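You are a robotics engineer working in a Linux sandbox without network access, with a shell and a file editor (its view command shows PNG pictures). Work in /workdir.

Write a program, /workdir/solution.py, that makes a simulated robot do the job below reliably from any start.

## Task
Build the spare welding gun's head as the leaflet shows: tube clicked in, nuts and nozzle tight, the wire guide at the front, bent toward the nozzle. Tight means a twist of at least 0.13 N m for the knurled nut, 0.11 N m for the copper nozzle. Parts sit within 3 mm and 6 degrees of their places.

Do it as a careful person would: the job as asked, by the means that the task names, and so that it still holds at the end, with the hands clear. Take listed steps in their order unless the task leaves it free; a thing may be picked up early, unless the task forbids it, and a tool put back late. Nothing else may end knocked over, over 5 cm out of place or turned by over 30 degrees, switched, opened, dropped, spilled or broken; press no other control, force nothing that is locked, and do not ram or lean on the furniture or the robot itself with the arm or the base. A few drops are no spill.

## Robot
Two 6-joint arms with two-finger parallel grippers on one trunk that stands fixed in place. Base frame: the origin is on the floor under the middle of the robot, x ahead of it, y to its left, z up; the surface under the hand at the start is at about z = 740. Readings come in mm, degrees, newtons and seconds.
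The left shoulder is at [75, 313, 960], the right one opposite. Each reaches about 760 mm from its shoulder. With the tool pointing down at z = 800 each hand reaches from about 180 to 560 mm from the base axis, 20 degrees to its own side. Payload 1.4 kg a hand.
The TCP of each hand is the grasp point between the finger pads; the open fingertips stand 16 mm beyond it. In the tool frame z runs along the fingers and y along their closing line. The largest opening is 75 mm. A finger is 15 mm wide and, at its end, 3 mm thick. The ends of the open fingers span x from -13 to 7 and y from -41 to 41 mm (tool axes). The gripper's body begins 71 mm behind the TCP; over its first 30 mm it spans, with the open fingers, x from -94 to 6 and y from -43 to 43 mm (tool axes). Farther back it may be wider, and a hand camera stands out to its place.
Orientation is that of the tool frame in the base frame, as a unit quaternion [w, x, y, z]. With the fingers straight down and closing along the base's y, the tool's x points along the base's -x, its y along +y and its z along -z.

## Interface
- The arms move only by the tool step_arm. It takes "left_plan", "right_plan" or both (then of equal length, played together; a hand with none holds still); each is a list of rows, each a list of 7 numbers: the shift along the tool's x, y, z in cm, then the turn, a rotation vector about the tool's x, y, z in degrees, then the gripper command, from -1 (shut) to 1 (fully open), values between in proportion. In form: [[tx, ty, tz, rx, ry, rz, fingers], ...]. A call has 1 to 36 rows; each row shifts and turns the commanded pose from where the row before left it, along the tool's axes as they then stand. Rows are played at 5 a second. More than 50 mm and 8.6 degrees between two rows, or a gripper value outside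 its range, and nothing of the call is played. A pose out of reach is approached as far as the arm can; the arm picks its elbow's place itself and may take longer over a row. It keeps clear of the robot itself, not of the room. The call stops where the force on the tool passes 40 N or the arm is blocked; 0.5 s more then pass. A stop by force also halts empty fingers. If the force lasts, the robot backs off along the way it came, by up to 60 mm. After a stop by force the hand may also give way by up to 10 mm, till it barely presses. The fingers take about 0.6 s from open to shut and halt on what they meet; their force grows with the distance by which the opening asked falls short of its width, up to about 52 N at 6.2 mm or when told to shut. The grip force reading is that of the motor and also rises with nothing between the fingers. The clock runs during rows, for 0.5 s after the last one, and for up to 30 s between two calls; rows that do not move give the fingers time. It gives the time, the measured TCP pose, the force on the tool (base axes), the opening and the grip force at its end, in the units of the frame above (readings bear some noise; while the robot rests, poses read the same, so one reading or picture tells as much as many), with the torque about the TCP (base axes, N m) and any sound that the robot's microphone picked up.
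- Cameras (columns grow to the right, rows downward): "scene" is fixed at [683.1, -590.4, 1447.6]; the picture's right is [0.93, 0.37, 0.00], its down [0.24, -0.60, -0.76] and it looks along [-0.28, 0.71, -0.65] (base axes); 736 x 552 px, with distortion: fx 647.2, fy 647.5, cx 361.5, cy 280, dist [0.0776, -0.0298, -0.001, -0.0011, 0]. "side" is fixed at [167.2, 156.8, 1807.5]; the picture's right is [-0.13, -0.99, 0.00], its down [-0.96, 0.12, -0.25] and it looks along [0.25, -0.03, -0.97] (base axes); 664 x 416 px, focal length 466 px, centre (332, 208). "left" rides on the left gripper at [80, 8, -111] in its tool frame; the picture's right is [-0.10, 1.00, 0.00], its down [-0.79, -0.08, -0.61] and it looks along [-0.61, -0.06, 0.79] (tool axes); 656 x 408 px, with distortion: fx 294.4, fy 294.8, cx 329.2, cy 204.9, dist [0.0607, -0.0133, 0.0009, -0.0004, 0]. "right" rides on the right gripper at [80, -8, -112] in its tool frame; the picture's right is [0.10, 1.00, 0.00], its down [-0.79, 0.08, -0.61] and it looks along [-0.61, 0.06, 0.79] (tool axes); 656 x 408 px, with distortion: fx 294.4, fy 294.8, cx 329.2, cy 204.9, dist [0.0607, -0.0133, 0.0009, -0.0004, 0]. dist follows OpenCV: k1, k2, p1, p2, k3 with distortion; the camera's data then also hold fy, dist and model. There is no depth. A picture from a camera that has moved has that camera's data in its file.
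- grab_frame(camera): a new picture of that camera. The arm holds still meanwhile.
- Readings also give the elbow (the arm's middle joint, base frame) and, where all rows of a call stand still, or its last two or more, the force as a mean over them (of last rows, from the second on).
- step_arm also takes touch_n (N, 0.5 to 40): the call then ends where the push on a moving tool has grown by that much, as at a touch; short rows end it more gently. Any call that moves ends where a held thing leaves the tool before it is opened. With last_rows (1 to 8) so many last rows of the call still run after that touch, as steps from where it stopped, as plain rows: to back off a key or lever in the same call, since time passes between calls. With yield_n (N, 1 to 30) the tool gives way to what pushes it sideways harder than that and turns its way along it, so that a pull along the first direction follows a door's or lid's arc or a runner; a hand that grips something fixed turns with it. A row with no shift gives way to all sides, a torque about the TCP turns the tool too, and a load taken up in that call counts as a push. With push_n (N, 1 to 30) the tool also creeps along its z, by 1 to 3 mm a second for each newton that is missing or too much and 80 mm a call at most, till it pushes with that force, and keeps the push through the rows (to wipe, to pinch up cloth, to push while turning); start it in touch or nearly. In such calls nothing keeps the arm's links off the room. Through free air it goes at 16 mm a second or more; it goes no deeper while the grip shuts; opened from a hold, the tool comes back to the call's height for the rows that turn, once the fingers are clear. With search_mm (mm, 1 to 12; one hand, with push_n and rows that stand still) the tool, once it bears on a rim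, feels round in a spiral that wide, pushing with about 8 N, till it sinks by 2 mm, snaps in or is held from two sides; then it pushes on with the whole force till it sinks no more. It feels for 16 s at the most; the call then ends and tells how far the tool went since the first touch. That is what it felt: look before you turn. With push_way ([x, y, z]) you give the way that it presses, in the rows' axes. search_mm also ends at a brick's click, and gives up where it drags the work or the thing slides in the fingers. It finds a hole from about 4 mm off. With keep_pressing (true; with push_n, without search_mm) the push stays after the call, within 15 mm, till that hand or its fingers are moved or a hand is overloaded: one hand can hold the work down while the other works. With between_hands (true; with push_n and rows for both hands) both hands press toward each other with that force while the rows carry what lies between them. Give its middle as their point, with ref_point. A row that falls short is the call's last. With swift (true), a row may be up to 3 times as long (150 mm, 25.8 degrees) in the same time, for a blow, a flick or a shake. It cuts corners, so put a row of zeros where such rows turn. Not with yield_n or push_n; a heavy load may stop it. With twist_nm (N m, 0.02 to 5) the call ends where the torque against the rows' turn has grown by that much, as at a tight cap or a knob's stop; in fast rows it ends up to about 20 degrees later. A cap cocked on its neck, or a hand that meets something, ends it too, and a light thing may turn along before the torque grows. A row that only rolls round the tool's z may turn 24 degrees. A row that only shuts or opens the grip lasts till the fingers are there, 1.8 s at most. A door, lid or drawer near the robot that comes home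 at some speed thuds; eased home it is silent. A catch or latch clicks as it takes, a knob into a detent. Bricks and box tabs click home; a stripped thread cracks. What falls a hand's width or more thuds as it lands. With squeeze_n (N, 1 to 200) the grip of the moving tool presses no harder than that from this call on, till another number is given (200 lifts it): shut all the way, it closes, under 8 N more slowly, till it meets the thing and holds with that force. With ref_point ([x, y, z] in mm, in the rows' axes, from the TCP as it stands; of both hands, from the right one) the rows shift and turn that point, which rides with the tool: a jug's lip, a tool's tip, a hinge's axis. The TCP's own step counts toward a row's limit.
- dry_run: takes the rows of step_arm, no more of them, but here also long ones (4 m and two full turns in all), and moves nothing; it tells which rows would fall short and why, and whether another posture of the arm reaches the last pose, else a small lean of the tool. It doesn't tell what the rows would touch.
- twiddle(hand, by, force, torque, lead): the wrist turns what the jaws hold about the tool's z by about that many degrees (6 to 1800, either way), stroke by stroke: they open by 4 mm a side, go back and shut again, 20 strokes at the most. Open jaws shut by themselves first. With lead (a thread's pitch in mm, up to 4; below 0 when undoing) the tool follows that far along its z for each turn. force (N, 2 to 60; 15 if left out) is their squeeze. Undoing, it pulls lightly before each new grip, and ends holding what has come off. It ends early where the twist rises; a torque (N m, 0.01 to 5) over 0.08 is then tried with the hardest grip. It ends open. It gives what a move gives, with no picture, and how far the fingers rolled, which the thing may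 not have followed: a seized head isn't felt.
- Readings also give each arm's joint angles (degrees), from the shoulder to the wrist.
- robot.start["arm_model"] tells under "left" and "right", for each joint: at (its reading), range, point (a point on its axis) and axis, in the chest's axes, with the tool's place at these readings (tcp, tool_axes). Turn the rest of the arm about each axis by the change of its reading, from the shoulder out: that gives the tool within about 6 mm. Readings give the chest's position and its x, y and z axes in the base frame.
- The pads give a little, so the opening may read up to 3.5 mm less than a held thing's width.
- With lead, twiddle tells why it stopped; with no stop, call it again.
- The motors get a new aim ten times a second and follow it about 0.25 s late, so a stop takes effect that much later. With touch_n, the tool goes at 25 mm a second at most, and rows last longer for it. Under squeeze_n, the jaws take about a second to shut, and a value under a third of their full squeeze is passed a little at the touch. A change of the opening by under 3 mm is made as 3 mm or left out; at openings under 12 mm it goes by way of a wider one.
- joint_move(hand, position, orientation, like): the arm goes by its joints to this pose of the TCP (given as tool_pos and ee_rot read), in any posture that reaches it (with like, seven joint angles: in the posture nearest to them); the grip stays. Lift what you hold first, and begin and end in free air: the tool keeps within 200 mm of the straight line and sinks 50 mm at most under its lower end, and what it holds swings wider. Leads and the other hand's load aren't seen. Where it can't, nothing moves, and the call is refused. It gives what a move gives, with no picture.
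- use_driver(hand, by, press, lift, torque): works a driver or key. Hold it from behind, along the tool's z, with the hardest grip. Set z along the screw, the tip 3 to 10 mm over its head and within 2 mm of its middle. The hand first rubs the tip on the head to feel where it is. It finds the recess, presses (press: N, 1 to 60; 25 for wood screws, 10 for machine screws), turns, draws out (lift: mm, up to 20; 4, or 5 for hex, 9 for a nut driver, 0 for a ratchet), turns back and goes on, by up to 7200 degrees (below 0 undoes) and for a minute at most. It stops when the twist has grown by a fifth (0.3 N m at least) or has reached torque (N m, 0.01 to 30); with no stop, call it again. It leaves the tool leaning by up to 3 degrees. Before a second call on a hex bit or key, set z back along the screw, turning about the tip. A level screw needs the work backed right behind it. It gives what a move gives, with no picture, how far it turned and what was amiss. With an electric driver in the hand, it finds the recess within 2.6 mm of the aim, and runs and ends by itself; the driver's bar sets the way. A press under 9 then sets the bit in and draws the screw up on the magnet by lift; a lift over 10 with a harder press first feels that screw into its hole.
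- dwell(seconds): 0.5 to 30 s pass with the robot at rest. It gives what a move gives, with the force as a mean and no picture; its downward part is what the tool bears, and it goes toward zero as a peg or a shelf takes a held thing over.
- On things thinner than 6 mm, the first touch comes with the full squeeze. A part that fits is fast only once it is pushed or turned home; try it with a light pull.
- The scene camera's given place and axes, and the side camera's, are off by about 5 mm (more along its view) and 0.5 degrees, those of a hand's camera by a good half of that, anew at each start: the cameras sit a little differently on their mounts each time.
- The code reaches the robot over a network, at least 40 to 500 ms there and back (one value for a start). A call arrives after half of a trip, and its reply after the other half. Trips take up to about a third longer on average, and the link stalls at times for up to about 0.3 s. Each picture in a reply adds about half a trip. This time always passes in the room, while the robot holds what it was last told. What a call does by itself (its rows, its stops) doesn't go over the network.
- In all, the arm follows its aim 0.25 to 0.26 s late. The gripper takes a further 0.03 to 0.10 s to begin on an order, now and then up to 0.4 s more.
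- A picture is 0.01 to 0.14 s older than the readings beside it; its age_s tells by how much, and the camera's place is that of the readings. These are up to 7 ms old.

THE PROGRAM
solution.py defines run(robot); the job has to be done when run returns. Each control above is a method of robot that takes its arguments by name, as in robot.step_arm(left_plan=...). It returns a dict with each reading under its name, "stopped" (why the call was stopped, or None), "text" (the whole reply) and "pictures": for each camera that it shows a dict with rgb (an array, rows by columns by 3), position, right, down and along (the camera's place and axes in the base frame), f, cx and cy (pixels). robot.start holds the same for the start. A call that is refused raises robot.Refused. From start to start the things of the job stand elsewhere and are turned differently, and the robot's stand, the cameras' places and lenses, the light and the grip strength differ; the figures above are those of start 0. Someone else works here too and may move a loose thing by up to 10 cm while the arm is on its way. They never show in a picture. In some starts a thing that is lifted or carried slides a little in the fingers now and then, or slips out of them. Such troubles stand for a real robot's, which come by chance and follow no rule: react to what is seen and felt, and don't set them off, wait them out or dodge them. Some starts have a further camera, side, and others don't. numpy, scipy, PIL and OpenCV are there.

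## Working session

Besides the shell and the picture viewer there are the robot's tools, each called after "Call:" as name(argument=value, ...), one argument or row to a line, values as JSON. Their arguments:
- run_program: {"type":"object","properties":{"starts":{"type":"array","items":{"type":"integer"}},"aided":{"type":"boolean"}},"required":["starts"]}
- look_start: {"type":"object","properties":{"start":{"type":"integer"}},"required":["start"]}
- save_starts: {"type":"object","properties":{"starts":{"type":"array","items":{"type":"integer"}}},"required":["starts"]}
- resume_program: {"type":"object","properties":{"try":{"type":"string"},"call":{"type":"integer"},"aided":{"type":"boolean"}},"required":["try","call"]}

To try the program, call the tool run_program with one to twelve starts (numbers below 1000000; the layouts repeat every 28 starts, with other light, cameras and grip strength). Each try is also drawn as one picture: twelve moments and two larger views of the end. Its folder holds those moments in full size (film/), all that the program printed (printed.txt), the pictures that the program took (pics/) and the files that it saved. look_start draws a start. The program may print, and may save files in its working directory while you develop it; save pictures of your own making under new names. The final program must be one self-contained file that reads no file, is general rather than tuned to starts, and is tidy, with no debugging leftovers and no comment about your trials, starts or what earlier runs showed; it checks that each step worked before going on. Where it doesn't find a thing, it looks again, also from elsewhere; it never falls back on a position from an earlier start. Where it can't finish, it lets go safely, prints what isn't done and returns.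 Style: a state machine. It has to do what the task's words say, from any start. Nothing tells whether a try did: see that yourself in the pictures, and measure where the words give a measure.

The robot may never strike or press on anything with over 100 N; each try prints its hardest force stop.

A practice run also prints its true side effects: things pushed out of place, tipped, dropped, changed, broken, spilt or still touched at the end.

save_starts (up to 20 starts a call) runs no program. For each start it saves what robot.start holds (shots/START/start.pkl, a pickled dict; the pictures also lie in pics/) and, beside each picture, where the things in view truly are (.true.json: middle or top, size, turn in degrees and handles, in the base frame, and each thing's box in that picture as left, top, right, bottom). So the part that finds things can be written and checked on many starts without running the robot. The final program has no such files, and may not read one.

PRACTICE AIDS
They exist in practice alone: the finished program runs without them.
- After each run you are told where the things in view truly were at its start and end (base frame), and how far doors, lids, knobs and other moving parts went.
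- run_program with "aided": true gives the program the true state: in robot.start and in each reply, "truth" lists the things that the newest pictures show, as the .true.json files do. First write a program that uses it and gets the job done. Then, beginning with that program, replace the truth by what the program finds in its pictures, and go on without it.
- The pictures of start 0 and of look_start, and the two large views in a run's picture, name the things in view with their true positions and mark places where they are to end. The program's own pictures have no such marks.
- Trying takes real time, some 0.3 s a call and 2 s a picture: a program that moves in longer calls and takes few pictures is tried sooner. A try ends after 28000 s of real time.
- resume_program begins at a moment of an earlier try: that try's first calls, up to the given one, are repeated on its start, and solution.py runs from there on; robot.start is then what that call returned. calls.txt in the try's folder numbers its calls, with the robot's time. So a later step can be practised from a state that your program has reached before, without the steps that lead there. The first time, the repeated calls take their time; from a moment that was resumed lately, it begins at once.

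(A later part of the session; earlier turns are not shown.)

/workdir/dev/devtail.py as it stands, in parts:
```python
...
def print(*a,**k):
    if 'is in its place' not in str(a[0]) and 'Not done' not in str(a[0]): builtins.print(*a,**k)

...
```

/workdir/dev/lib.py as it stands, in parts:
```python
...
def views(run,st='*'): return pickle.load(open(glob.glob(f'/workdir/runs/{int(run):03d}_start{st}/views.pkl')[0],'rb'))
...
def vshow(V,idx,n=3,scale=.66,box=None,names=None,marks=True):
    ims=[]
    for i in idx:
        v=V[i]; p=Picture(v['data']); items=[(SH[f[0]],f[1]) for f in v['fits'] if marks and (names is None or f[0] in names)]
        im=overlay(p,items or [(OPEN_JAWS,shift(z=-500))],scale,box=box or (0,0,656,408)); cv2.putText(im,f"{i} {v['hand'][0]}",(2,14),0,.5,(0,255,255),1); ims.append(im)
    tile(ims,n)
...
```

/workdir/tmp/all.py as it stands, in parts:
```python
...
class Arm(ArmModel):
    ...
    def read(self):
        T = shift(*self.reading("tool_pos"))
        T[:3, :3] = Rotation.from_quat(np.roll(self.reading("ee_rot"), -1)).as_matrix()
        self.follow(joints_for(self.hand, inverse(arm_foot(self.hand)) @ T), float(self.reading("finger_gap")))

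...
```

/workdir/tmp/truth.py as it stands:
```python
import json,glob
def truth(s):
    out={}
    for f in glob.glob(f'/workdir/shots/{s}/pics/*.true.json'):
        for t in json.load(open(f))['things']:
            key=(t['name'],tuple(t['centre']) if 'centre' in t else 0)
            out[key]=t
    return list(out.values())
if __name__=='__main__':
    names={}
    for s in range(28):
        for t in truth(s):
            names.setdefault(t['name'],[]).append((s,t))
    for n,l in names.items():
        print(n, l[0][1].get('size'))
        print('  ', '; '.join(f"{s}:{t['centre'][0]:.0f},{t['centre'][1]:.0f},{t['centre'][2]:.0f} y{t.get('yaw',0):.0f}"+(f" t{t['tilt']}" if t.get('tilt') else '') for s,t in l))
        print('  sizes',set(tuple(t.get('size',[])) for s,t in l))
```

```bash
cd /workdir; cat dev/devtail.py dev/drop.py dev/full.py; cat dev/lib.py; cat dev/m1.py
```

```text
# ---- development only
import pickle, time, os
np.set_printoptions(precision=2,suppress=True,linewidth=200)
DEV=dict(calls=0,views=[],t0=time.time())
_call=Room.call
def _count(self,name,**kw):
    DEV['calls']+=1; r=_call(self,name,**kw); self.readings.pop('pictures',None)
    LOG.append(dict(call=DEV['calls'],name=name,kw={k:v for k,v in kw.items() if 'plan' not in k},text=r['text'],q=[a.q for a in self.arms],cmd=[a.command for a in self.arms],tool=[a.tool for a in self.arms]))
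    if r.get('stopped'): say(f"   [{DEV['calls']}] stopped:",r['stopped'].replace('; the commanded pose is now the measured one',' (c=m)'))
    for line in r['text'].split('\n'):
        if 'out of reach' in line: say(f"   [{DEV['calls']}] !!",line[-110:])
        if any(w in line.lower() for w in ('sound','click','thud','crack','heard','microphone')): say(f"   [{DEV['calls']}] !!",line)
    return r
Room.call=_count
_view=Room.view
def _keep(self,arm):
    reply=self.call("grab_frame",camera=arm.hand); data=reply["pictures"][arm.hand]
    DEV['views'].append(dict(data=data,hand=arm.hand,call=DEV['calls'],readings=dict(self.readings),fits=[]))
    return View(data,arm,self)
Room.view=_keep
_accepts=View.accepts
def _logm(self,thing,m,least):
    ok=_accepts(self,thing,m,least); d=untwist(inverse(inverse(self.arm.camera)@thing.pose)@m.pose)
    DEV['views'][-1]['fits'].append((thing.name,m.pose,ok,m.quality,self.colour_share(thing.shape,m.pose),0,m.samples,d))
    return ok
View.accepts=_logm
def fits(names=None):
    v=DEV['views'][-1]; return f"v{len(DEV['views'])-1} "+'; '.join(f"{f[0][:4]}{'' if f[2] else ' FAIL'} q{f[3]:.2f} c{f[4]:.2f} n{f[6]}" for f in v['fits'] if names is None or f[0] in names)
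def checkpoint(job,name):
    robot=job.room.robot; job.room.robot=None
    pickle.dump((job,DEV['calls']),open(f'ck_{name}.pkl','wb')); job.room.robot=robot
    say(f"== checkpoint {name} call {DEV['calls']} t={job.room.readings['t']} real={time.time()-DEV['t0']:.0f}")
def restore(robot,path):
    import sys
    class U(pickle.Unpickler):
        def find_class(self,m,n): return globals()[n] if n in globals() and isinstance(globals()[n],type) and not m.startswith(('numpy','scipy','builtins')) else super().find_class(m,n)
    job,DEV['calls']=U(open(path,'rb')).load(); job.room.robot=robot; return job
def dump(): pickle.dump(DEV['views'],open('views.pkl','wb')); pickle.dump(LOG,open('log.pkl','wb'))
def _register():
    import sys,types
    m=types.ModuleType('soldev'); sys.modules['soldev']=m
    for n,c in list(globals().items()):
        if isinstance(c,type) and c.__module__==Room.__module__ and c is not Room: c.__module__='soldev'; setattr(m,n,c)
    Room.__module__='soldev'; m.Room=Room
_register()


LOG=[]
TRACE=open('trace.txt','w')
def say(*a): print(*a,file=TRACE,flush=True)
def f1(v): return '['+' '.join(f'{x:.1f}' for x in v)+']'
def tru(room,name,near=None):
    T=[t for t in room.readings.get('truth',[]) if t['name']==name]
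    if near is not None and T: T=[min(T,key=lambda t:norm(np.array(t['centre'][:2])-near))]
    return ' | '.join(f"{t['centre']} yaw {t['yaw']} tilt {t['tilt']} z {t['foot_top_z']}" for t in T)
def _note(self,tag,height=0):
    arm=self.arm; goal=self.move.goal; d=untwist(self.part.pose@inverse(goal)); lead=arm.poses(arm.command)[-1][:3,3]-arm.tool[:3,3]
    say(f"  [{DEV['calls']}] {tag:6s} off {f1(self.offset-[0,0,height])} rot {f1(d[3:])} lead {f1(lead)} F {f1(arm.reading('wrist_force'))}",
        (fits([self.part.name])+' '+tru(arm.room,self.part.name,apply(inverse(arm.room.base.pose),self.part.pose[:3,3])[:2])) if tag=='hover' else '')
import sys as _sys
_slide=Fitting.slide
def _logsl(self,*st,**o):
    _slide(self,*st,**o); _note(self,_sys._getframe(1).f_code.co_name[:6],st[-1][0])
Fitting.slide=_logsl
_hover=Fitting.hover
def _logh(self,mouth,*a):
    c=DEV['calls']
    try: _hover(self,mouth,*a)
    finally: _note(self,'hover',mouth); DEV['h']=DEV['calls']-c
Fitting.hover=_logh
_confirm=Lookout.confirm
def _logc(self,part,rests):
    n=len(DEV['views']); p0=part.middle; r=_confirm(self,part,rests)
    say(f"  [{DEV['calls']}] confirm {r} v{n}..{len(DEV['views'])-1} from {f1(p0)} to {f1(part.middle)} lean {lean(part.pose):.0f}",' | '.join(' '.join(f"q{f[3]:.2f}{'' if f[2] else 'X'}" for f in v['fits'] if f[0]==part.name) for v in DEV['views'][n:])); return r
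Lookout.confirm=_logc
_push=best_push
def best_push(room,part,seed):
    arm,s,e=_push(room,part,seed); say(f"  push {arm.hand} from {f1(s[:3,3])} by {f1((e-s)[:3,3])} tilt {180-lean(s):.0f}"); return arm,s,e
_stroke=Screwing.stroke
def _logs(self,torque):
    c=DEV['calls']; r=_stroke(self,torque); a=self.arm
    say(f"  [{DEV['calls']}] stroke {torque} -> {r[0]:.0f} {r[1]} calls {DEV['calls']-c} gap {a.gap} M {a.reading('moment')[2]} F {f1(a.reading('wrist_force'))} off {f1((a.tool-self.at(self.angle))[:3,3])}"); return r
Screwing.stroke=_logs
_sinit=Screwing.__init__
def _logi(self,room,part):
    _sinit(self,room,part); say(f"  screwing {self.arm.hand} arc {self.arc} tilt {180-lean(self.grasp):.0f} tip {FINGERS[1].height(self.grasp):.1f}")
Screwing.__init__=_logi
_inspect=Lookout.inspect
def _login(self,arm,part):
    for off in _inspect(self,arm,part):
        say('  inspect',f1(off),'v%d q%.2f c%.2f'%(len(DEV['views'])-1,*DEV['views'][-1]['fits'][-1][3:5]),tru(self.room,part.name,apply(inverse(self.room.base.pose),part.goal[:3,3])[:2])); yield off
Lookout.inspect=_login
def drive(job,state,until=None):
    "Job.run with a trace and checkpoints"
    room=job.room; line=[]
    try:
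        while state:
            name=state.__name__; n=11-len(job.todo)
            if name=='next_part' or name=='screw':
                checkpoint(job,f"{n}{'s'*(name=='screw')}")
            if until and until(job,name): break
            say(f"[{DEV['calls']}] t={room.readings['t']:.0f} {name.upper()} {job.part.name if job.todo else ''}")
            try:
                job.last,state=state,state()
                if name=='plan' and state.__name__=='approach':
                    m=job.move; say(f"  {m.arm.hand} width {m.width} open {m.opening:.0f} tilt {180-lean(job.part.pose@m.approach):.0f}->{180-lean(m.goal@m.grasp):.0f} tcp {f1(m.grasp[:3,3])} {'FIT' if m.stop is None else 'STAGE '+f1(m.stop[:2,3])} at {f1(job.part.pose[:3,3])} lean {lean(job.part.pose):.0f}")
                if name=='approach': say('  ',fits())
                if name=='survey': say('  unknown:',[t.name for t in room.things if not t.known and t.name!='stand'])
            except Trouble as trouble:
                print(f"[{DEV['calls']}] Trouble in {name}: {trouble}."); say(f"[{DEV['calls']}] TROUBLE {trouble}",fits() if DEV['views'] else '')
                job.failed=state; job.troubles+=1; state=job.recover if job.troubles<=DEV.get('most',MOST_TROUBLES) else job.give_up
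    finally:
        dump(); print(f"end: calls {DEV['calls']} t={room.readings['t']} real={time.time()-DEV['t0']:.0f} todo {len(job.todo)}")

_play=Arm.play
_press=Arm.press
def _logp(self,point,forces):
    t0=self.tool
    def play(*a,**k):
        r=_play(self,*a,**k); d=untwist(self.tool@inverse(t0)); say(f"  [{DEV['calls']}] press moved {f1(apply(self.tool@inverse(t0),point)-point)} rot {f1(d[3:])} dq {f1(self.command-self.q)} F {f1(self.reading('wrist_force'))} gap {self.gap}"); return r
    self.play=play
    try: return _press(self,point,forces)
    finally: del self.play
Arm.press=_logp
_doubt=ArmModel.doubt
def _logd(self): say(f"  [{DEV['calls']}] DOUBT",fits()); _doubt(self)
ArmModel.doubt=_logd

_adv=Arm.advance
def _loga(self,goal,upward,slack,look):
    def lk():
        g=look(); say(f"  [{DEV['calls']}] glance tool-in-goal {f1(untwist(inverse(g)@self.tool))} goal moved {f1((g-goal)[:3,3])}",fits()[-60:]); return g
    return _adv(self,goal,upward,slack,lk)
Arm.advance=_loga

import builtins
def print(*a,**k):
    if 'is in its place' not in str(a[0]) and 'Not done' not in str(a[0]): builtins.print(*a,**k)

def freshen(job):
    new={p.name:p for p in parts_in_order()}
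    for t in job.room.things:
        if t.name in new: t.shape=new[t.name].shape
        t.shiny=any(s.colour in('grey','brass') for s in t.shape.solids)
    return job
def which(robot,run):
    for d in __import__('glob').glob(f'/workdir/runs/{run:03d}_start*'):
        for c in __import__('glob').glob(d+'/ck_*.pkl'):
            try: job=restore(robot,c)
            except Exception: continue
            if abs(job.room.readings['t']-robot.start['t'])<3 and norm(np.array(job.room.readings['left_tool_pos'])-robot.start['left_tool_pos'])+norm(np.array(job.room.readings['right_tool_pos'])-robot.start['right_tool_pos'])<8:
                print('restored',c); return freshen(job)
DEV['most']=8
def screw(self):
    part=self.part; part.fast=part.fitted=True; self.room.belief.reset(part.node,part.pose,variances(.4,.4,.4,.3,.3,1)); self.todo.pop(0); return self.next_part
Job.screw=screw
DROP={}
_step=Arm.step
def _drop(self,rows,command=None,**o):
    if self.load and DROP.get(id(self.load)) and len(rows)>7 and not o and sys_state[0]=='fit':
        share=DROP.pop(id(self.load)); k=max(1,int(share*len(rows))); part=self.load
        plan=[[*map(float,np.array(r)*[.1,.1,.1,1,1,1]),-1.0] for r in rows[:k]]; g=2*min(self.gap+14,75)/75-1
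        plan+=[[0]*6+[g]]*2+[[0]*6+[-1.0]]*2
        self.room.call('step_arm',**{f'{self.hand}_plan':plan}); say(f"  [{DEV['calls']}] DROPPED {part.name} at {f1(part.pose[:3,3])}"); print('dropped',part.name,part.pose[:3,3].round())
        self.resync(); return _step(self,np.zeros((1,6)))
    return _step(self,rows,command,**o)
Arm.step=_drop
sys_state=['']
def run(robot):
    job=Job(robot); rng=np.random.default_rng(int(abs(robot.start['right_tool_pos'][0]*1000+robot.start['left_tool_pos'][2]*10+robot.start['right_wrist_force'][0]*70)))
    P=job.todo
    for p,chance in ((P[rng.choice(5,p=[.1,.1,.3,.1,.4])],.4),(P[5+rng.integers(2)],.3),(P[7],.6),(P[8],.3),(P[9],.4),(P[10],1)):
        if rng.random()<chance: DROP[id(p)]=rng.uniform(.1,.85)
    def until(job,name): sys_state[0]=name
    drive(job,job.survey,until)
DEV['most']=3
def run(robot):
    job=Job(robot); drive(job,job.survey)
import glob,sys,pickle,time,os
_src=''.join(open(f).read() for f in sorted(glob.glob('/workdir/src/*.py')))
open('/workdir/tmp/all.py','w').write(_src)
exec(compile(_src,'/workdir/tmp/all.py','exec'))
sys.path[:0]=['/workdir/tmp','/workdir/dev']
from truth import truth
from show import load,tile,crop,plot
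np.set_printoptions(precision=2,suppress=True,linewidth=200)
def start(s): return pickle.load(open(f'/workdir/shots/{s}/start.pkl','rb'))
def overlay(pic,items,f=3,box=None,pad=12):
    P=[pic.edge_model(sh,M)[0] for sh,M in items]; A=np.vstack(P)
    if box is None:
        if not len(A): return pic.rgb[::-1,::-1].copy()
        lo=np.maximum(A.min(0)-pad,0).astype(int); hi=np.minimum(A.max(0)+pad,pic.size).astype(int)
    else: lo=np.array(box[:2]); hi=np.array(box[2:])
    if f>20: f=f/max(hi-lo)
    im=cv2.resize(pic.rgb[lo[1]:hi[1],lo[0]:hi[0]],None,fx=f,fy=f,interpolation=cv2.INTER_CUBIC)
    for u in A: cv2.circle(im,tuple(np.round(((u-lo+.5)*f-.5)*16).astype(int)),14,(255,0,255),-1,cv2.LINE_AA,4)
    return np.ascontiguousarray(im[::-1,::-1])
def views(run,st='*'): return pickle.load(open(glob.glob(f'/workdir/runs/{int(run):03d}_start{st}/views.pkl')[0],'rb'))
SH={t.name:t.shape for t in parts_in_order()}; SH.update(gun=gun_shape(),leaflet=leaflet_shape(),block=block_shape(),stand=stand_shape())
def vshow(V,idx,n=3,scale=.66,box=None,names=None,marks=True):
    ims=[]
    for i in idx:
        v=V[i]; p=Picture(v['data']); items=[(SH[f[0]],f[1]) for f in v['fits'] if marks and (names is None or f[0] in names)]
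        im=overlay(p,items or [(OPEN_JAWS,shift(z=-500))],scale,box=box or (0,0,656,408)); cv2.putText(im,f"{i} {v['hand'][0]}",(2,14),0,.5,(0,255,255),1); ims.append(im)
    tile(ims,n)
PAL=dict(green=(0,200,0),blue=(0,80,255),red=(255,0,0),copper=(255,130,0),brass=(255,255,0),grey=(150,200,255),dark=(160,0,160),wood=(70,70,70))
def cmap(p):
    im=sum(p.colours[c][...,None]*np.array(v) for c,v in PAL.items()); im=np.maximum(im,p.colours['white'][...,None]*255)
    return np.clip(im,0,255).astype(np.uint8)[::-1,::-1]
def load_ck(path):
    class U(pickle.Unpickler):
        def find_class(self,m,n): return globals()[n] if m=='soldev' else super().find_class(m,n)
    return U(open(path,'rb')).load()[0]
def gun_in_base(s):
    T=truth(s); tube=[t for t in T if t['name']=='scale tube']; wire=[t for t in T if t['name']=='wire guide']
    t=tube[0]; G=shift(t['centre'][0],t['centre'][1],740)@turn(2,t['yaw'])
    return G@shift(-250,15,0)
class Fake:
    def __init__(s,st): s.start=start(st)
def true_job(s,robot=None):
    job=Job(robot or Fake(s)); room=job.room; G=gun_in_base(s); room.base.pose=inverse(G); L=job.lookout; L.gun.known=True
    T=truth(s); used=[]
    for part in L.parts:
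        t=[t for t in T if t['name']==part.name and t not in used][0]; used.append(t)
        R=turn(2,t['yaw'])@turn(0,t['tilt'] if t['tilt']>20 else 0); c=part.shape.corners; mid=(c.min(0)+c.max(0))/2
        P=inverse(G)@shift(*t['centre'])@R@shift(*-mid)
        if part.kind not in('tube','wire'): P=shift(z=-part.shape.height(P))@P
        L.put(part,P,0,0); L.ground.append(P[:2,3].copy())
    L.put(L.block,shift(250,20),0,0)
    L.put(L.leaflet,shift(50,max(200,max(p.pose[1,3] for p in L.parts)+65)),0,0)
    return job
exec(open('/workdir/dev/lib.py').read())
def state(run,st,ck,iv,name):
    job=load_ck(f'/workdir/runs/{run:03d}_start{st}/ck_{ck}.pkl'); room=job.room; V=views(run,st); v=V[iv]
    new={p.name:p for p in parts_in_order()}
    part=job.todo[0]; part.rests=new[part.name].rests; part.grasps=new[part.name].grasps; job.lookout.leaflet.shape=leaflet_shape()
    room.readings.update(v['readings']); [a.read() for a in room.arms]; arm=room.arms[HANDS.index(v['hand'])]
    view=View(v['data'],arm,room); part.known=False; job.lookout.measure_head(view)
    ok=job.lookout.locate(view,part,part.rests); return job,part,view,ok
if __name__=='__main__':
  ims=[]
  for a in ((48,57,1,32,""),(48,51,5,61,"")):
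    job,part,view,ok=state(*a); print(a,part.name,ok,part.middle,'lean %.0f'%lean(part.pose),'axis az %.0f'%azimuth_of(part.pose[:3,2]),'x az %.0f'%azimuth_of(part.pose[:3,0]))
    if not ok: continue
    ims.append(overlay(view,[(part.shape,inverse(view.arm.camera)@part.pose)],190,pad=25))
    room=job.room
    for k in range(4):
        t=time.time()
        try:
            m=next_move(room,part,table_stops(room,part,job.lookout.ground,part.rests[:3])); print('  plan',m.arm.hand,m.width,m.opening,'FIT' if m.stop is None else (m.stop[:3,3],lean(m.stop)),'%.0fs'%(time.time()-t)); break
        except Trouble as e: print('  ',e,'%.0fs'%(time.time()-t))
        t=time.time()
        try:
            arm,s,e=best_push(room,part,k); d=(e-s)[:3,3]; print('  push',arm.hand,s[:3,3],d,'tilt %.0f'%(180-lean(s)),'%.0fs'%(time.time()-t))
            part.node.pose=shift(*d*(1-20/norm(d)))@part.pose
        except Trouble as e: print('  ',e); break
  tile(ims,8)
```

```bash
cd /workdir/runs; ls 050_start85; grep -n "" 050_start85/trace.txt | sed -n '1,140p' | cut -c1-230 | tail -90
```

```text
calls.txt
ck_0.pkl
ck_1.pkl
ck_2.pkl
film
film.png
log.pkl
pics
printed.txt
solution.py
trace.txt
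views.pkl
40:  [86] lower  off [-0.4 0.3 2.7] rot [0.1 0.6 0.3] lead [-0.9 -2.8 5.5] F [-0.6 -0.2 -0.5] 
41:[86] t=142 RELEASE collimator lens
42:[87] t=144 CHECK collimator lens
43:  inspect [0.4 -0.2 -0.0 0.4 0.1 0.3] v26 q0.88 c0.87 
44:== checkpoint 1 call 88 t=144.0 real=231
45:[88] t=144 NEXT_PART focus lens
46:[88] t=144 PLAN focus lens
47:  right width 72 open 75 tilt 44->44 tcp [-0.0 -23.6 18.4] FIT at [56.5 118.2 -0.2] lean 0
48:[88] t=144 APPROACH focus lens
49:   v27 focu q0.88 c0.84 n128
50:[90] t=150 TAKE focus lens
51:  [93] glance tool-in-goal [-13.5 -0.4 -14.1 0.0 -0.2 -0.2] goal moved [0.0 0.0 0.0] v28 focu FAIL q0.00 c0.00 n0
52:[101] t=161 FIT focus lens
53:  [109] hover  off [-0.8 0.1 2.7] rot [-0.1 -0.0 0.1] lead [-0.7 -1.7 7.2] F [1.5 1.9 -0.5] v32 focu q0.84 c0.64 n106 
54:  [110] land   off [-0.8 0.0 2.8] rot [-0.0 0.0 0.0] lead [0.0 -1.5 4.4] F [0.8 1.3 0.1] 
55:  [111] land   off [-0.5 0.2 3.1] rot [0.1 0.2 0.1] lead [-0.4 -1.6 4.3] F [3.3 3.6 -0.1] 
56:  [112] lower  off [1.1 0.5 9.2] rot [4.0 4.0 0.1] lead [4.2 -7.4 -1.2] F [-0.1 0.5 0.0] 
57:  [113] lower  off [0.6 0.9 7.2] rot [5.6 6.0 0.4] lead [4.8 -8.1 0.9] F [6.0 7.7 -0.8] 
58:  [114] lower  off [-1.3 -0.6 -1.6] rot [4.0 -3.4 0.4] lead [-4.4 -6.5 8.9] F [2.8 1.9 -1.5] 
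59:  [115] lower  off [0.7 1.4 4.1] rot [0.6 0.1 -0.0] lead [-1.5 -2.7 3.6] F [-8.1 -5.0 -0.8] 
60:  [116] lower  off [0.2 1.1 7.0] rot [0.3 -0.0 -0.0] lead [-1.1 -2.5 0.6] F [0.5 0.0 -0.7] 
61:  [117] lower  off [0.5 1.4 2.3] rot [5.6 5.5 0.7] lead [4.8 -8.6 6.0] F [4.5 4.9 -2.2] 
62:  [118] lower  off [1.0 1.2 4.5] rot [-0.0 0.8 0.2] lead [-2.2 -2.6 3.0] F [-2.0 -0.2 0.3] 
63:  [119] lower  off [0.3 0.6 8.4] rot [0.1 0.6 0.2] lead [-1.5 -2.0 -0.8] F [-1.1 -0.4 0.9] 
64:  [120] lower  off [1.0 1.2 3.2] rot [0.2 0.6 0.1] lead [-2.1 -2.6 4.4] F [3.8 3.8 -1.7] 
65:[120] t=197 RELEASE focus lens
66:[121] t=199 CHECK focus lens
67:  inspect [0.4 -0.1 -0.2 0.3 0.1 0.0] v33 q0.87 c0.72 
68:== checkpoint 2 call 122 t=198.8 real=367
69:[122] t=199 NEXT_PART seal frame
70:[122] t=199 PLAN seal frame
71:  left width 72 open 75 tilt 52->52 tcp [0.0 24.8 17.3] FIT at [-384.3 -15.7 -0.1] lean 0
72:[122] t=199 APPROACH seal frame
73:   v34 gun q0.79 c0.71 n109; seal q0.76 c0.89 n133; cove q0.77 c0.53 n145; fron q0.84 c0.52 n100; knur q0.83 c0.68 n53; knur q0.83 c0.72 n53; scal q0.78 c0.93 n65; guid q0.77 c0.41 n25; copp q0.86 c0.74 n55
74:[125] t=208 TAKE seal frame
75:  [128] glance tool-in-goal [0.0 0.5 -19.0 -0.1 -0.5 0.1] goal moved [-0.1 0.1 0.0] q0.79 c0.71 n60; coll q0.87 c0.32 n19; seal q0.67 c0.87 n119
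76:[134] t=217 FIT seal frame
77:  [144] hover  off [0.9 -1.9 3.3] rot [-0.2 0.1 -0.2] lead [1.5 0.1 0.7] F [-1.8 2.4 0.0] v40 seal q0.55 c0.92 n40 
78:  [145] land   off [2.1 0.7 6.0] rot [0.5 -0.5 -0.2] lead [-0.1 -0.2 -5.1] F [-0.2 0.4 0.7] 
79:  [153] hover  off [-1.9 -0.2 5.4] rot [0.1 -0.2 0.0] lead [1.8 0.5 -0.1] F [-0.2 -0.2 0.5] v44 seal q0.52 c0.92 n40 
80:  [154] land   off [0.1 2.6 6.7] rot [1.2 -1.0 0.3] lead [0.9 -2.3 -7.1] F [-0.6 -0.3 1.5] 
81:  [160] hover  off [-1.1 -1.8 5.4] rot [-0.3 -0.0 -0.1] lead [1.7 0.6 -0.3] F [-1.1 0.6 0.1] v47 seal q0.54 c0.86 n40 
82:  [161] land   off [0.4 1.0 4.9] rot [0.4 -0.6 -0.2] lead [0.5 -0.6 -5.1] F [0.0 -0.6 0.8] 
83:  [163] hover  off [-1.4 -1.6 4.5] rot [-3.1 -0.2 -0.2] lead [2.0 0.4 1.8] F [-0.6 0.3 0.5] v48 seal q0.60 c0.89 n25 
84:  [164] land   off [-0.1 0.6 3.6] rot [0.6 -0.9 0.3] lead [1.0 -1.1 -2.9] F [3.9 -1.4 0.7] 
85:  [165] land   off [0.2 1.1 4.4] rot [0.7 -1.0 0.2] lead [0.6 -1.6 -3.7] F [0.4 0.3 1.2] 
86:  [166] lower  off [7.7 1.3 11.6] rot [4.4 1.1 0.6] lead [0.1 -5.5 -10.8] F [2.1 -0.5 0.2] 
87:  [167] lower  off [7.4 2.5 9.0] rot [5.3 2.2 1.5] lead [0.4 -6.8 -8.2] F [1.7 0.8 0.3] 
88:  [168] lower  off [-3.9 5.4 -2.1] rot [-3.9 -3.9 1.4] lead [0.1 1.5 2.7] F [-0.5 0.4 1.1] 
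89:  [169] lower  off [0.7 1.6 2.1] rot [0.0 -0.6 -0.1] lead [1.3 -0.5 -1.5] F [-3.1 3.3 1.8] 
90:  [170] lower  off [0.8 1.9 3.0] rot [0.2 -0.6 -0.1] lead [1.1 -0.7 -2.5] F [-0.1 0.5 0.3] 
91:  [171] lower  off [2.7 4.6 8.8] rot [1.0 -1.1 -0.1] lead [-0.6 -3.3 -8.2] F [-0.5 0.3 1.3] 
92:  [172] lower  off [2.8 4.5 3.3] rot [1.1 -1.1 -0.1] lead [-0.7 -3.1 -2.6] F [2.0 -0.2 -0.1] 
93:[172] t=278 RELEASE seal frame
94:[173] t=280 CHECK seal frame
95:[180] TROUBLE the seal frame does not sit in its place v52 gun q0.81 c0.53 n110; focu q0.83 c0.58 n54; coll q0.80 c0.60 n58; seal FAIL q0.51 c0.05 n127; seal FAIL q0.50 c0.06 n126; seal FAIL q0.41 c0.08 n123; seal FAIL q0.36 c0
96:[180] t=290 RECOVER seal frame
97:[183] t=295 PLAN seal frame
98:[183] t=295 FIND seal frame
99:  [193] confirm False v54..57 from [-82.1 196.9 4.7] to [-81.5 203.9 4.8] lean 0 q0.75 | q0.26X | q0.74 | q0.39X q0.66
100:  [199] confirm True v59..60 from [-81.3 196.8 4.7] to [-80.6 197.8 4.7] lean 0 q0.70 | q0.73
101:[199] t=322 PLAN seal frame
102:[199] TROUBLE neither hand can take the seal frame v60 seal q0.73 c0.97 n151
103:[199] t=322 RECOVER seal frame
104:[202] t=327 NUDGE seal frame
105:[202] TROUBLE neither hand can push the seal frame v60 seal q0.73 c0.97 n151
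106:[202] t=327 RECOVER seal frame
107:[205] t=331 PLAN seal frame
108:[205] TROUBLE neither hand can take the seal frame v60 seal q0.73 c0.97 n151
109:[205] t=331 RECOVER seal frame
110:[208] t=335 FIND seal frame
111:  [214] confirm True v62..63 from [-82.8 199.5 4.7] to [-81.4 198.0 4.7] lean 0 q0.70 | q0.71
112:[214] t=341 PLAN seal frame
113:[214] TROUBLE neither hand can take the seal frame v63 seal q0.71 c0.95 n151
114:[214] t=341 RECOVER seal frame
115:[217] t=346 NUDGE seal frame
116:[217] TROUBLE neither hand can push the seal frame v63 seal q0.71 c0.95 n151
117:[217] t=346 RECOVER seal frame
118:[220] t=350 PLAN seal frame
119:[220] TROUBLE neither hand can take the seal frame v63 seal q0.71 c0.95 n151
120:[220] t=350 RECOVER seal frame
121:[223] t=354 FIND seal frame
122:  [229] confirm True v65..66 from [-81.3 197.5 4.7] to [-81.3 197.4 4.7] lean 0 q0.68 | q0.70
123:[229] t=361 PLAN seal frame
124:[229] TROUBLE neither hand can take the seal frame v66 seal q0.70 c0.96 n151
125:[229] t=361 RECOVER seal frame
126:[232] t=365 NUDGE seal frame
127:[232] TROUBLE neither hand can push the seal frame v66 seal q0.70 c0.96 n151
128:[232] t=365 GIVE_UP seal frame
129:[232] t=365 FINISH seal frame
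```

```bash
cd /workdir/dev; cat > t_a.py <<'E'
exec(open('lib.py').read())
V=views(50,85)
print([ (i,V[i]['call']) for i in range(33,54)])
vshow(V,[35,37,38,40,44,47,48,49,50],3,.66)
E
python t_a.py; grep -n "" ../runs/050_start85/calls.txt | sed -n 130,176p | cut -c1-200; cat ../runs/050_start85/printed.txt | head -30
```

```text
[(33, 122), (34, 125), (35, 128), (36, 136), (37, 138), (38, 140), (39, 142), (40, 144), (41, 147), (42, 149), (43, 151), (44, 153), (45, 156), (46, 158), (47, 160), (48, 163), (49, 174), (50, 176), (51, 178), (52, 180), (53, 185)]
130:130 213.2 s step_arm
131:131 214.1 s step_arm
132:132 215.3 s step_arm
133:133 216.3 s step_arm
134:134 217.2 s step_arm
135:135 220.9 s step_arm
136:136 221.0 s grab_frame
137:137 223.5 s step_arm
138:138 223.6 s grab_frame
139:139 226.0 s step_arm
140:140 226.1 s grab_frame
141:141 228.4 s step_arm
142:142 228.5 s grab_frame
143:143 230.8 s step_arm
144:144 230.9 s grab_frame
145:145 233.2 s step_arm
146:146 235.4 s step_arm
147:147 235.6 s grab_frame
148:148 237.8 s step_arm
149:149 237.9 s grab_frame
150:150 240.2 s step_arm
151:151 240.3 s grab_frame
152:152 242.6 s step_arm
153:153 242.8 s grab_frame
154:154 245.2 s step_arm
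155:155 247.4 s step_arm
156:156 247.6 s grab_frame
157:157 249.8 s step_arm
158:158 250.0 s grab_frame
159:159 252.1 s step_arm
160:160 252.2 s grab_frame
161:161 254.6 s step_arm
162:162 256.9 s step_arm
163:163 257.0 s grab_frame
164:164 259.7 s step_arm
165:165 260.7 s step_arm
166:166 263.4 s step_arm
167:167 267.2 s step_arm
168:168 271.8 s step_arm
169:169 273.9 s step_arm
170:170 275.7 s step_arm
171:171 276.8 s step_arm
172:172 277.8 s step_arm
173:173 279.9 s step_arm
174:174 280.0 s grab_frame
175:175 282.7 s step_arm
176:176 282.9 s grab_frame
[38] Trouble in set_down: the collimator lens slipped out of the fingers.
[180] Trouble in check: the seal frame does not sit in its place.
[199] Trouble in plan: neither hand can take the seal frame.
[202] Trouble in nudge: neither hand can push the seal frame.
[205] Trouble in plan: neither hand can take the seal frame.
[214] Trouble in plan: neither hand can take the seal frame.
[217] Trouble in nudge: neither hand can push the seal frame.
[220] Trouble in plan: neither hand can take the seal frame.
[229] Trouble in plan: neither hand can take the seal frame.
[232] Trouble in nudge: neither hand can push the seal frame.
end: calls 233 t=369.0 real=689 todo 9
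```

View /workdir/tmp/a.png

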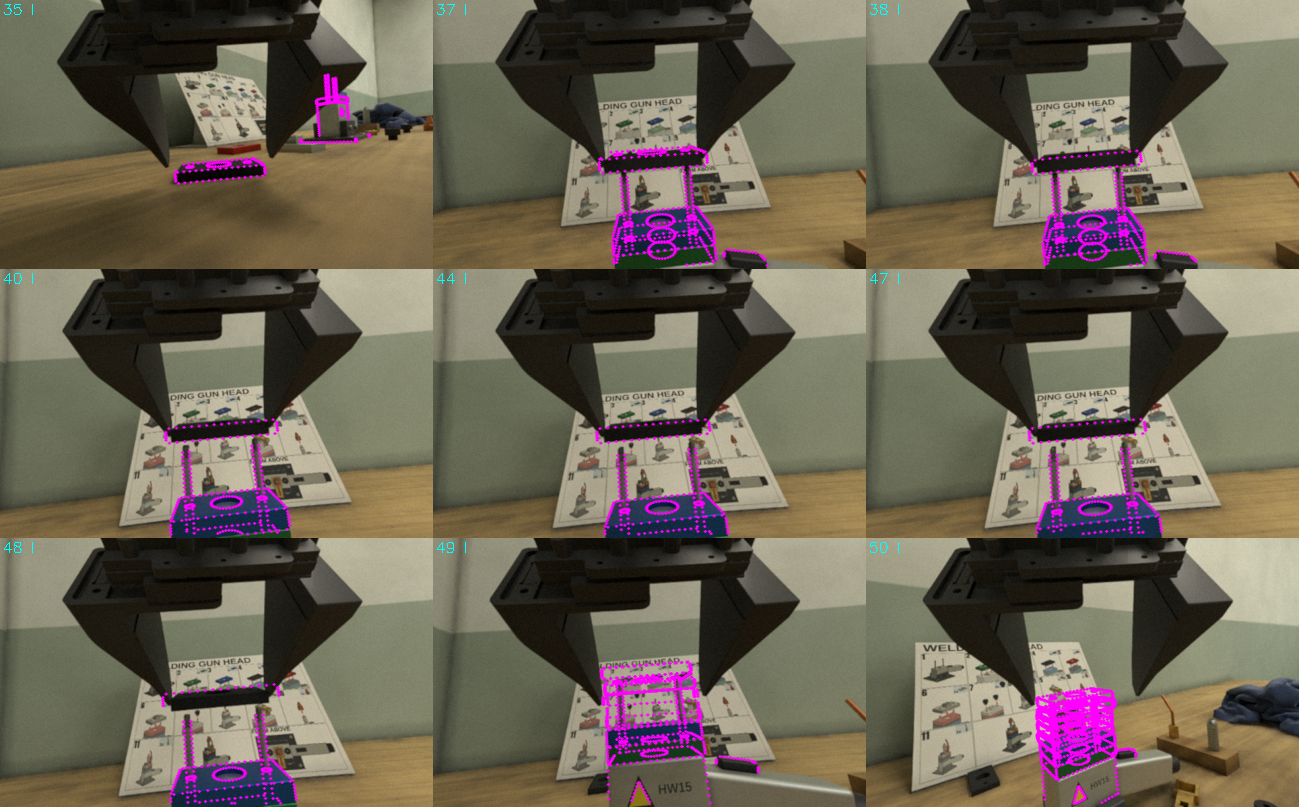

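```bash
cd /workdir/dev; cat > t_a.py <<'E'
exec(open('lib.py').read())
V=views(50,85)
vshow(V,[36,37,38,40,44,48],2,2.4,box=(200,170,470,330),names=['seal frame'])
for i in range(34,49): print(i,[(f[0][:4],f[2],round(f[3],2),f[6],f[7].round(1)) for f in V[i]['fits'] if f[0]=='seal frame'], V[i]['readings']['left_finger_gap'])
E
python t_a.py; sed -n 1,314p ../src/d_world.py
```

```text
34 [('seal', np.True_, np.float64(0.76), 133, array([ 1.9,  2.6,  1.8, -0.2, -0.3, -0.3]))] 74.8
35 [('seal', np.True_, np.float64(0.67), 119, array([-0.5, -1.5,  0.2, -0. ,  0.1, -0.2]))] 74.8
36 [('seal', np.False_, np.float64(0.42), 25, array([-0.1, 14.3, -1.2, 11.8,  0.6,  0. ]))] 71.0
37 [('seal', np.False_, np.float64(0.39), 111, array([ 0.1, 10. ,  2.5, -0.8, -0.7, -0.4]))] 71.0
38 [('seal', np.True_, np.float64(0.5), 40, array([-0.1, 12.5, -1.1, 10.9,  0.4, -0.1]))] 71.0
39 [('seal', np.True_, np.float64(0.51), 40, array([-0.1,  2.1, -0. ,  0.3, -0. , -0.2]))] 71.0
40 [('seal', np.True_, np.float64(0.55), 40, array([-0.5,  3.6,  0. ,  0.3, -0.1, -0.2]))] 71.0
41 [('seal', np.True_, np.float64(0.57), 40, array([-0.7, -0.7, -0.1,  0.1, -0.2,  0.1]))] 71.0
42 [('seal', np.True_, np.float64(0.53), 40, array([-0.9,  1. , -0. ,  0.2, -0.1, -0.1]))] 71.0
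43 [('seal', np.True_, np.float64(0.52), 40, array([ 0.6,  1.5,  0. ,  0. , -0.3, -0. ]))] 71.0
44 [('seal', np.True_, np.float64(0.52), 40, array([ 1. ,  1.5,  0.1, -0. , -0.2, -0. ]))] 71.0
45 [('seal', np.True_, np.float64(0.51), 40, array([-0.5,  2.2,  0.1,  0. , -0. , -0.2]))] 71.0
46 [('seal', np.True_, np.float64(0.53), 40, array([ 0.3,  4.6,  0.1,  0.4, -0.2, -0.1]))] 71.0
47 [('seal', np.True_, np.float64(0.54), 40, array([ 0.3,  1.2, -0. ,  0. , -0.1, -0. ]))] 71.0
48 [('seal', np.True_, np.float64(0.6), 25, array([ 0.3,  1.6,  1. ,  3.6,  0.3, -0. ]))] 71.0


# ---------------------------------------------------------------------------------------------
# The estimate of the room: one Kalman filter over the arms' errors and the things' poses
# ---------------------------------------------------------------------------------------------

TABLE_HEIGHT = 740.0
FINGERS, PALM, OPEN_JAWS = {side: finger_shape(side) for side in (-1, 1)}, palm_shape(), open_jaws_shape()


def variances(*sigmas):
    return np.diag(np.square(np.array(sigmas, float)))


class Node:
    """An uncertain pose; span names its six numbers in the filter."""

    def __init__(self, pose, span):
        self.pose, self.span = pose, span


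class Belief:
    def __init__(self):
        self.cov, self.nodes = np.zeros((0, 0)), []

    def add(self, pose, cov):
        self.cov = np.pad(self.cov, (0, 6))
        self.nodes.append(Node(pose, slice(len(self.cov) - 6, len(self.cov))))
        self.reset(self.nodes[-1], pose, cov)
        return self.nodes[-1]

    def reset(self, node, pose, cov):
        self.fade(node, 0.0, cov)
        node.pose = pose

    def fade(self, node, keep, cov):
        self.cov[node.span] *= keep
        self.cov[:, node.span] *= keep
        self.cov[node.span, node.span] += (1 - keep ** 2) * cov

    def loosen(self, node, cov):
        self.cov[node.span, node.span] += cov

    def rates(self, chain):
        """The twist of a chain's end, in the gun's frame, for each number of the filter."""
        rates = np.zeros((6, len(self.cov)))
        for node, pose in chain:
            rates[:, node.span] = adjoint(pose)
        return rates

    def fuse(self, relation, pose, firmness, pull):
        """Takes in a measured pose; relation() gives its expected value and that value's rates."""
        moved = np.zeros(len(self.cov))
        for _ in range(3):
            expected, rates = relation()
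            gap = untwist(inverse(pose) @ expected) - rates @ moved
            gain = self.cov @ rates.T @ np.linalg.inv(np.eye(6) + firmness @ rates @ self.cov @ rates.T)
            step = gain @ (pull - firmness @ gap) - moved
            for node in self.nodes:
                node.pose = node.pose @ twist(step[node.span])
            moved += step
        self.cov -= gain @ firmness @ rates @ self.cov
        self.cov = (self.cov + self.cov.T) / 2


class ArmModel:
    """Where the tool and its camera truly are for given joint readings."""

    SWAY, PLAY = variances(0.7, 0.9, 0.7, 0.13, 0.13, 0.13), variances(3, 3, 3, 1.2, 1.2, 1.2)

    def __init__(self, hand, belief, base):
        self.hand, self.belief, self.base = hand, belief, base
        self.foot = belief.add(arm_foot(hand), variances(4, 4, 4, 0.6, 0.6, 0.6))
        self.flaws = []
        for axis, sigma in zip((2, 1, 1, 1, 0, 2), (1.2, 1.2, 1.5, 3.0, 1.5, 1.5)):
            self.flaws.append(belief.add(np.eye(4), variances(0.7, 0.4, 1.2, *np.where(np.arange(3) == axis, sigma, 0.15))))
        self.flaws.append(belief.add(np.eye(4), self.SWAY))
        self.mount = belief.add(camera_mount(hand), variances(2.5, 2.5, 4, 0.35, 0.35, 0.35))
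        self.q, self.gap = None, FULL_GAP

    def follow(self, q, gap):
        """The part of the error that the joints don't explain, such as their play, changes as the arm moves."""
        if self.q is not None:
            keep = math.exp(-norm(q - self.q) / 30)
            sway = self.flaws[-1]
            sway.pose = blend(np.eye(4), sway.pose, keep)
            self.belief.fade(sway, min(keep, 0.8) if norm(q - self.q) > 0.3 else keep, self.SWAY)
        self.q, self.gap = q, gap

    def doubt(self):
        """Allows for a joint that has gone through its play."""
        self.belief.loosen(self.flaws[-1], self.PLAY)

    def poses(self, q):
        foot = self.base.pose @ self.foot.pose
        return [foot @ pose for pose in links(self.hand, q, [flaw.pose for flaw in self.flaws])]

    def chain(self):
        return [(self.base, self.base.pose), (self.foot, self.base.pose @ self.foot.pose),
                *zip(self.flaws, self.poses(self.q))]

    def camera_chain(self):
        chain = self.chain()
        return chain + [(self.mount, chain[-1][1] @ self.mount.pose)]

    @property
    def tool(self):
        return self.poses(self.q)[-1]

    @property
    def camera(self):
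        return self.tool @ self.mount.pose

    @property
    def home(self):
        """Where the arm's foot stands."""
        return (self.base.pose @ self.foot.pose)[:3, 3]

    def joints(self, tool, rounds=3):
        aim = inverse(self.base.pose @ self.foot.pose) @ tool
        for _ in range(rounds):
            aim = aim @ inverse(self.poses(joints_for(self.hand, aim))[-1]) @ tool
        return joints_for(self.hand, aim)

    def gripper(self, tool, gap):
        return [(PALM, tool)] + [(FINGERS[side], tool @ shift(y=side * gap / 2)) for side in FINGERS]


class Thing:
    """Rests are the ways it can lie on the table, each with the turn after which it looks the same."""

    def __init__(self, name, shape, rests):
        self.name, self.shape, self.rests = name, shape, rests
        self.vivid = shape.solids[0].colour in ("green", "blue", "red")
        self.shiny = any(solid.colour in ("grey", "brass") for solid in shape.solids)
        self.node = None
        self.known = self.fitted = False
        self.holder = None

    def chain(self):
        if self.holder is None:
            return [(self.node, self.node.pose)]
        chain = self.holder.chain()
        return chain + [(self.node, chain[-1][1] @ self.node.pose)]

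    @property
    def pose(self):
        return self.chain()[-1][1]


def on_table(pose, slide, spin, lift=0.2, tip=0.2):
    """Covariance, in a thing's own frame, of sliding and spinning on a level surface."""
    A = np.kron(np.eye(2), pose[:3, :3].T)
    return A @ variances(slide, slide, lift, tip, tip, spin) @ A.T


def in_hand(part, slide, swing, across=0.0, cant=0.0):
    """Covariance, in a held part's own frame, of sliding and swinging between the pads."""
    A = adjoint(inverse(part.node.pose))
    return A @ variances(slide, across, slide, cant, swing, cant) @ A.T


class View(Picture):
    """A picture of a hand's camera, tied to the estimate of the room."""

    def __init__(self, data, arm, room):
        super().__init__(data)
        self.arm, self.room, self.belief = arm, room, room.belief

    def _screen_for(self, thing):
        bodies = self.room.screens(thing) + [body for arm in self.room.arms for body in arm.gripper(arm.tool, arm.gap)]
        back = inverse(self.arm.camera)
        self.screens = [(shape, back @ pose) for shape, pose in bodies]

    def _relation(self, chain):
        camera = self.arm.camera_chain()
        rates = self.belief.rates(chain) - self.belief.rates(camera)
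        return inverse(camera[-1][1]) @ chain[-1][1], adjoint(inverse(chain[-1][1])) @ rates

    def _fuse(self, chain, match):
        """The edge samples share their errors, so they count for less than their number."""
        eye = inverse(match.pose)[:3, 3]
        floor = variances(0.12, 0.12, 0.12, 0.1, 0.1, 0.1)
        floor[:3, :3] += np.outer(eye, eye) * 0.003 ** 2
        soften = np.linalg.inv((1 + match.samples / 20) * np.eye(6) + match.firmness @ floor)
        self.belief.fuse(lambda: self._relation(chain()), match.pose, soften @ match.firmness, soften @ match.pull)

    def spread(self, chain):
        pose, rates = self._relation(chain)
        return pose, 2.0 * rates @ self.belief.cov @ rates.T + variances(0.3, 0.3, 0.3, 0.2, 0.2, 0.2)

    def measure_jaws(self):
        self.screens = []
        match = Match(self, OPEN_JAWS, *self.spread(self.arm.chain()))
        if match.quality > 0.6:
            self._fuse(self.arm.chain, match)
        return match.quality > 0.6

    def showing(self, thing):
        """How many of the thing's edge samples the picture should show."""
        self._screen_for(thing)
        return len(self.edge_model(thing.shape, inverse(self.arm.camera) @ thing.pose)[0])

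    def measure(self, thing, guess=None, least=0.55, jolt=None):
        """Refines the estimate with the thing's edges; false if it isn't where it is expected.
        Jolt is the covariance of a sudden shift, which is believed only if it fits clearly better."""
        self._screen_for(thing)
        pose, spread = guess or self.spread(thing.chain())
        calm = match = Match(self, thing.shape, pose, spread)
        if jolt is not None:
            jolted = Match(self, thing.shape, pose, spread + jolt)
            match = jolted if jolted.quality > calm.quality + 0.08 else calm
        if not self.accepts(thing, match, least):
            return False
        if match is not calm:
            self.belief.loosen(thing.node, jolt)
        self._fuse(thing.chain, match)
        return True

    def accepts(self, thing, match, least):
        """Clear edges make up for a lack of colour, above all on shiny metal."""
        colour = min(0.45, 2.5 * (0.82 - match.quality)) if thing.shiny else min(0.4, 3 * (0.88 - match.quality))
        return match.samples >= 15 and match.quality >= least and self.colour_share(thing.shape, match.pose) >= colour

    def likeliest(self, thing, poses):
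        """The pose near which the thing fits best; the first one is favoured."""
        self._screen_for(thing)
        back, spread = inverse(self.arm.camera), self.spread(thing.chain())[1]
        matches = [Match(self, thing.shape, back @ pose, spread) for pose in poses]
        merits = [match.quality * self.accepts(thing, match, 0.5) for match in matches]
        return poses[np.argmax(merits + 0.06 * (np.arange(len(poses)) == 0))]

    def on_level(self, pixels, height):
        camera = self.arm.camera
        rays = self.rays(np.atleast_2d(pixels)) @ camera[:3, :3].T
        return camera[:3, 3] + rays * (height - camera[2, 3]) / np.minimum(rays[:, 2:], -1e-3)

    def _free(self):
        """The pixels in which no known thing can hide the one looked for."""
        hidden = np.zeros(self.size[::-1], np.uint8)
        for shape, pose in self.screens:
            hidden |= self.silhouette([s for s in shape.solids if s.colour != "wood"], pose, self.size)
        return 1 - cv2.dilate(hidden, np.ones((5, 5))).astype(np.float32)

    def _candidates(self, shape, rests):
        """Poses on the table whose outline covers a patch of the shape's colours, the best first."""
        free = self._free()
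        maps = (free * np.max([self.colours[solid.colour] for solid in shape.solids], 0), free,
                free * (1 - np.maximum(self.colours["wood"], self.colours["brass"])))
        blobs = np.uint8(free * self.colours[shape.solids[0].colour] > 0.5)
        _, _, stats, centres = cv2.connectedComponentsWithStats(cv2.morphologyEx(blobs, cv2.MORPH_CLOSE, np.ones((3, 3))))
        found = []
        for area, centre in zip(stats[1:, cv2.CC_STAT_AREA], centres[1:]):
            for rest in rests if area > 25 else ():
                covers = sorted(self._covers(shape, *rest, area, centre, maps), key=lambda c: -c[0])
                end_for_end = [c for c in covers[3:] if abs(heading(c[1] @ inverse(covers[0][1]))) > 150]
                found += covers[:3] + end_for_end[:1]
        return sorted((c for c in found if c[0] > 0.35), key=lambda c: -c[0])

    def _covers(self, shape, rest, period, area, centre, maps):
        camera = self.arm.camera
        points, _, colours = shape.skin
        middle = apply(rest, points[colours == shape.solids[0].colour].mean(0))
        spot = self.on_level(centre, middle[2])[0]
        if norm(spot - camera[:3, 3]) > 750:
            return
        for yaw in np.arange(0, period, 12):
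            pose = shift(*spot) @ turn(2, yaw) @ shift(*-middle) @ rest
            corners = self.pixels(apply(inverse(camera) @ pose, shape.corners))
            corner = np.floor(corners.min(0) - 6)
            size = np.ceil(corners.max(0) + 7 - corner).astype(int)
            mask = self.silhouette(shape.solids, inverse(camera) @ pose, size, corner)
            if size.max() > 600 or not 0.12 < area / (mask.sum() + 1) < 2.5:
                continue
            reach = 3 + size.max() // 5
            ring = cv2.dilate(mask, np.ones((11, 11))) - cv2.dilate(mask, np.ones((3, 3)))
            covered, shown, foreign = (
                cv2.matchTemplate(cv2.warpAffine(image, np.c_[np.eye(2), reach - corner], (size + 2 * reach).tolist()),
                                  np.float32(kernel / kernel.sum()), cv2.TM_CCORR)
                for image, kernel in zip(maps, (mask, mask, ring)))
            _, best, _, place = cv2.minMaxLoc(covered / (0.7 * shown + 0.3) * (1 - 0.9 * foreign))
            best *= min(1, 1.5 * mask.sum() / area)
            yield best, shift(*self.on_level(centre + place - reach, middle[2])[0] - spot) @ pose

    def find(self, thing, rests, least=0.3):
        """Searches the table for a thing; gives its pose and the guess from which to measure it."""
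        self._screen_for(thing)
        best, back = (0, None), inverse(self.arm.camera)
        for cover, pose in self._candidates(thing.shape, rests)[:3 + 4 * len(rests)]:
            eye = inverse(back @ pose)[:3, 3]
            spread = on_table(pose, 0.008 * norm(eye), 7, 1.5, 2.5)
            spread[:3, :3] += np.outer(eye, eye) * 0.02 ** 2
            match = Match(self, thing.shape, back @ pose, spread)
            merit = match.quality * cover * self.colour_share(thing.shape, match.pose) * (1 + thing.vivid)
            if match.samples >= 30 and match.quality > 0.62 and merit > least and merit * match.quality > best[0]:
                best = merit * match.quality, (pose, (match.pose, spread / 9))
        return best[1]

    def find_sheet(self, sheet, width):
        """The pose of a sheet that stands on the table, from the line where white meets wood."""
        self._screen_for(sheet)
        rim = (self._free() * self.colours["white"] > 0.5) & (cv2.dilate(self.colours["wood"], np.ones((5, 5))) > 0.8)
        spots = self.on_level(np.argwhere(rim)[:, ::-1], 0)[:, :2]
        spots = spots[norm(spots - self.arm.camera[:2, 3]) < 750]
        best = (60, None)
        for yaw in np.arange(-50, 51.0) if len(spots) else ():
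            along, away = (spots @ turn(2, yaw)[:2, :2]).T
            counts, marks = np.histogram(away, np.arange(-1500, 1500, 3))
            line = marks[np.convolve(counts, np.ones(3), "same").argmax()] + 1.5
            on_line = np.sort(along[np.abs(away - line) < 5])
            if len(on_line) > best[0]:
                ends = on_line[[4, -5]]
                best = len(on_line), turn(2, yaw) @ shift(ends.mean(), line) if abs(np.ptp(ends) - width) < 35 else None
        return best[1]
```

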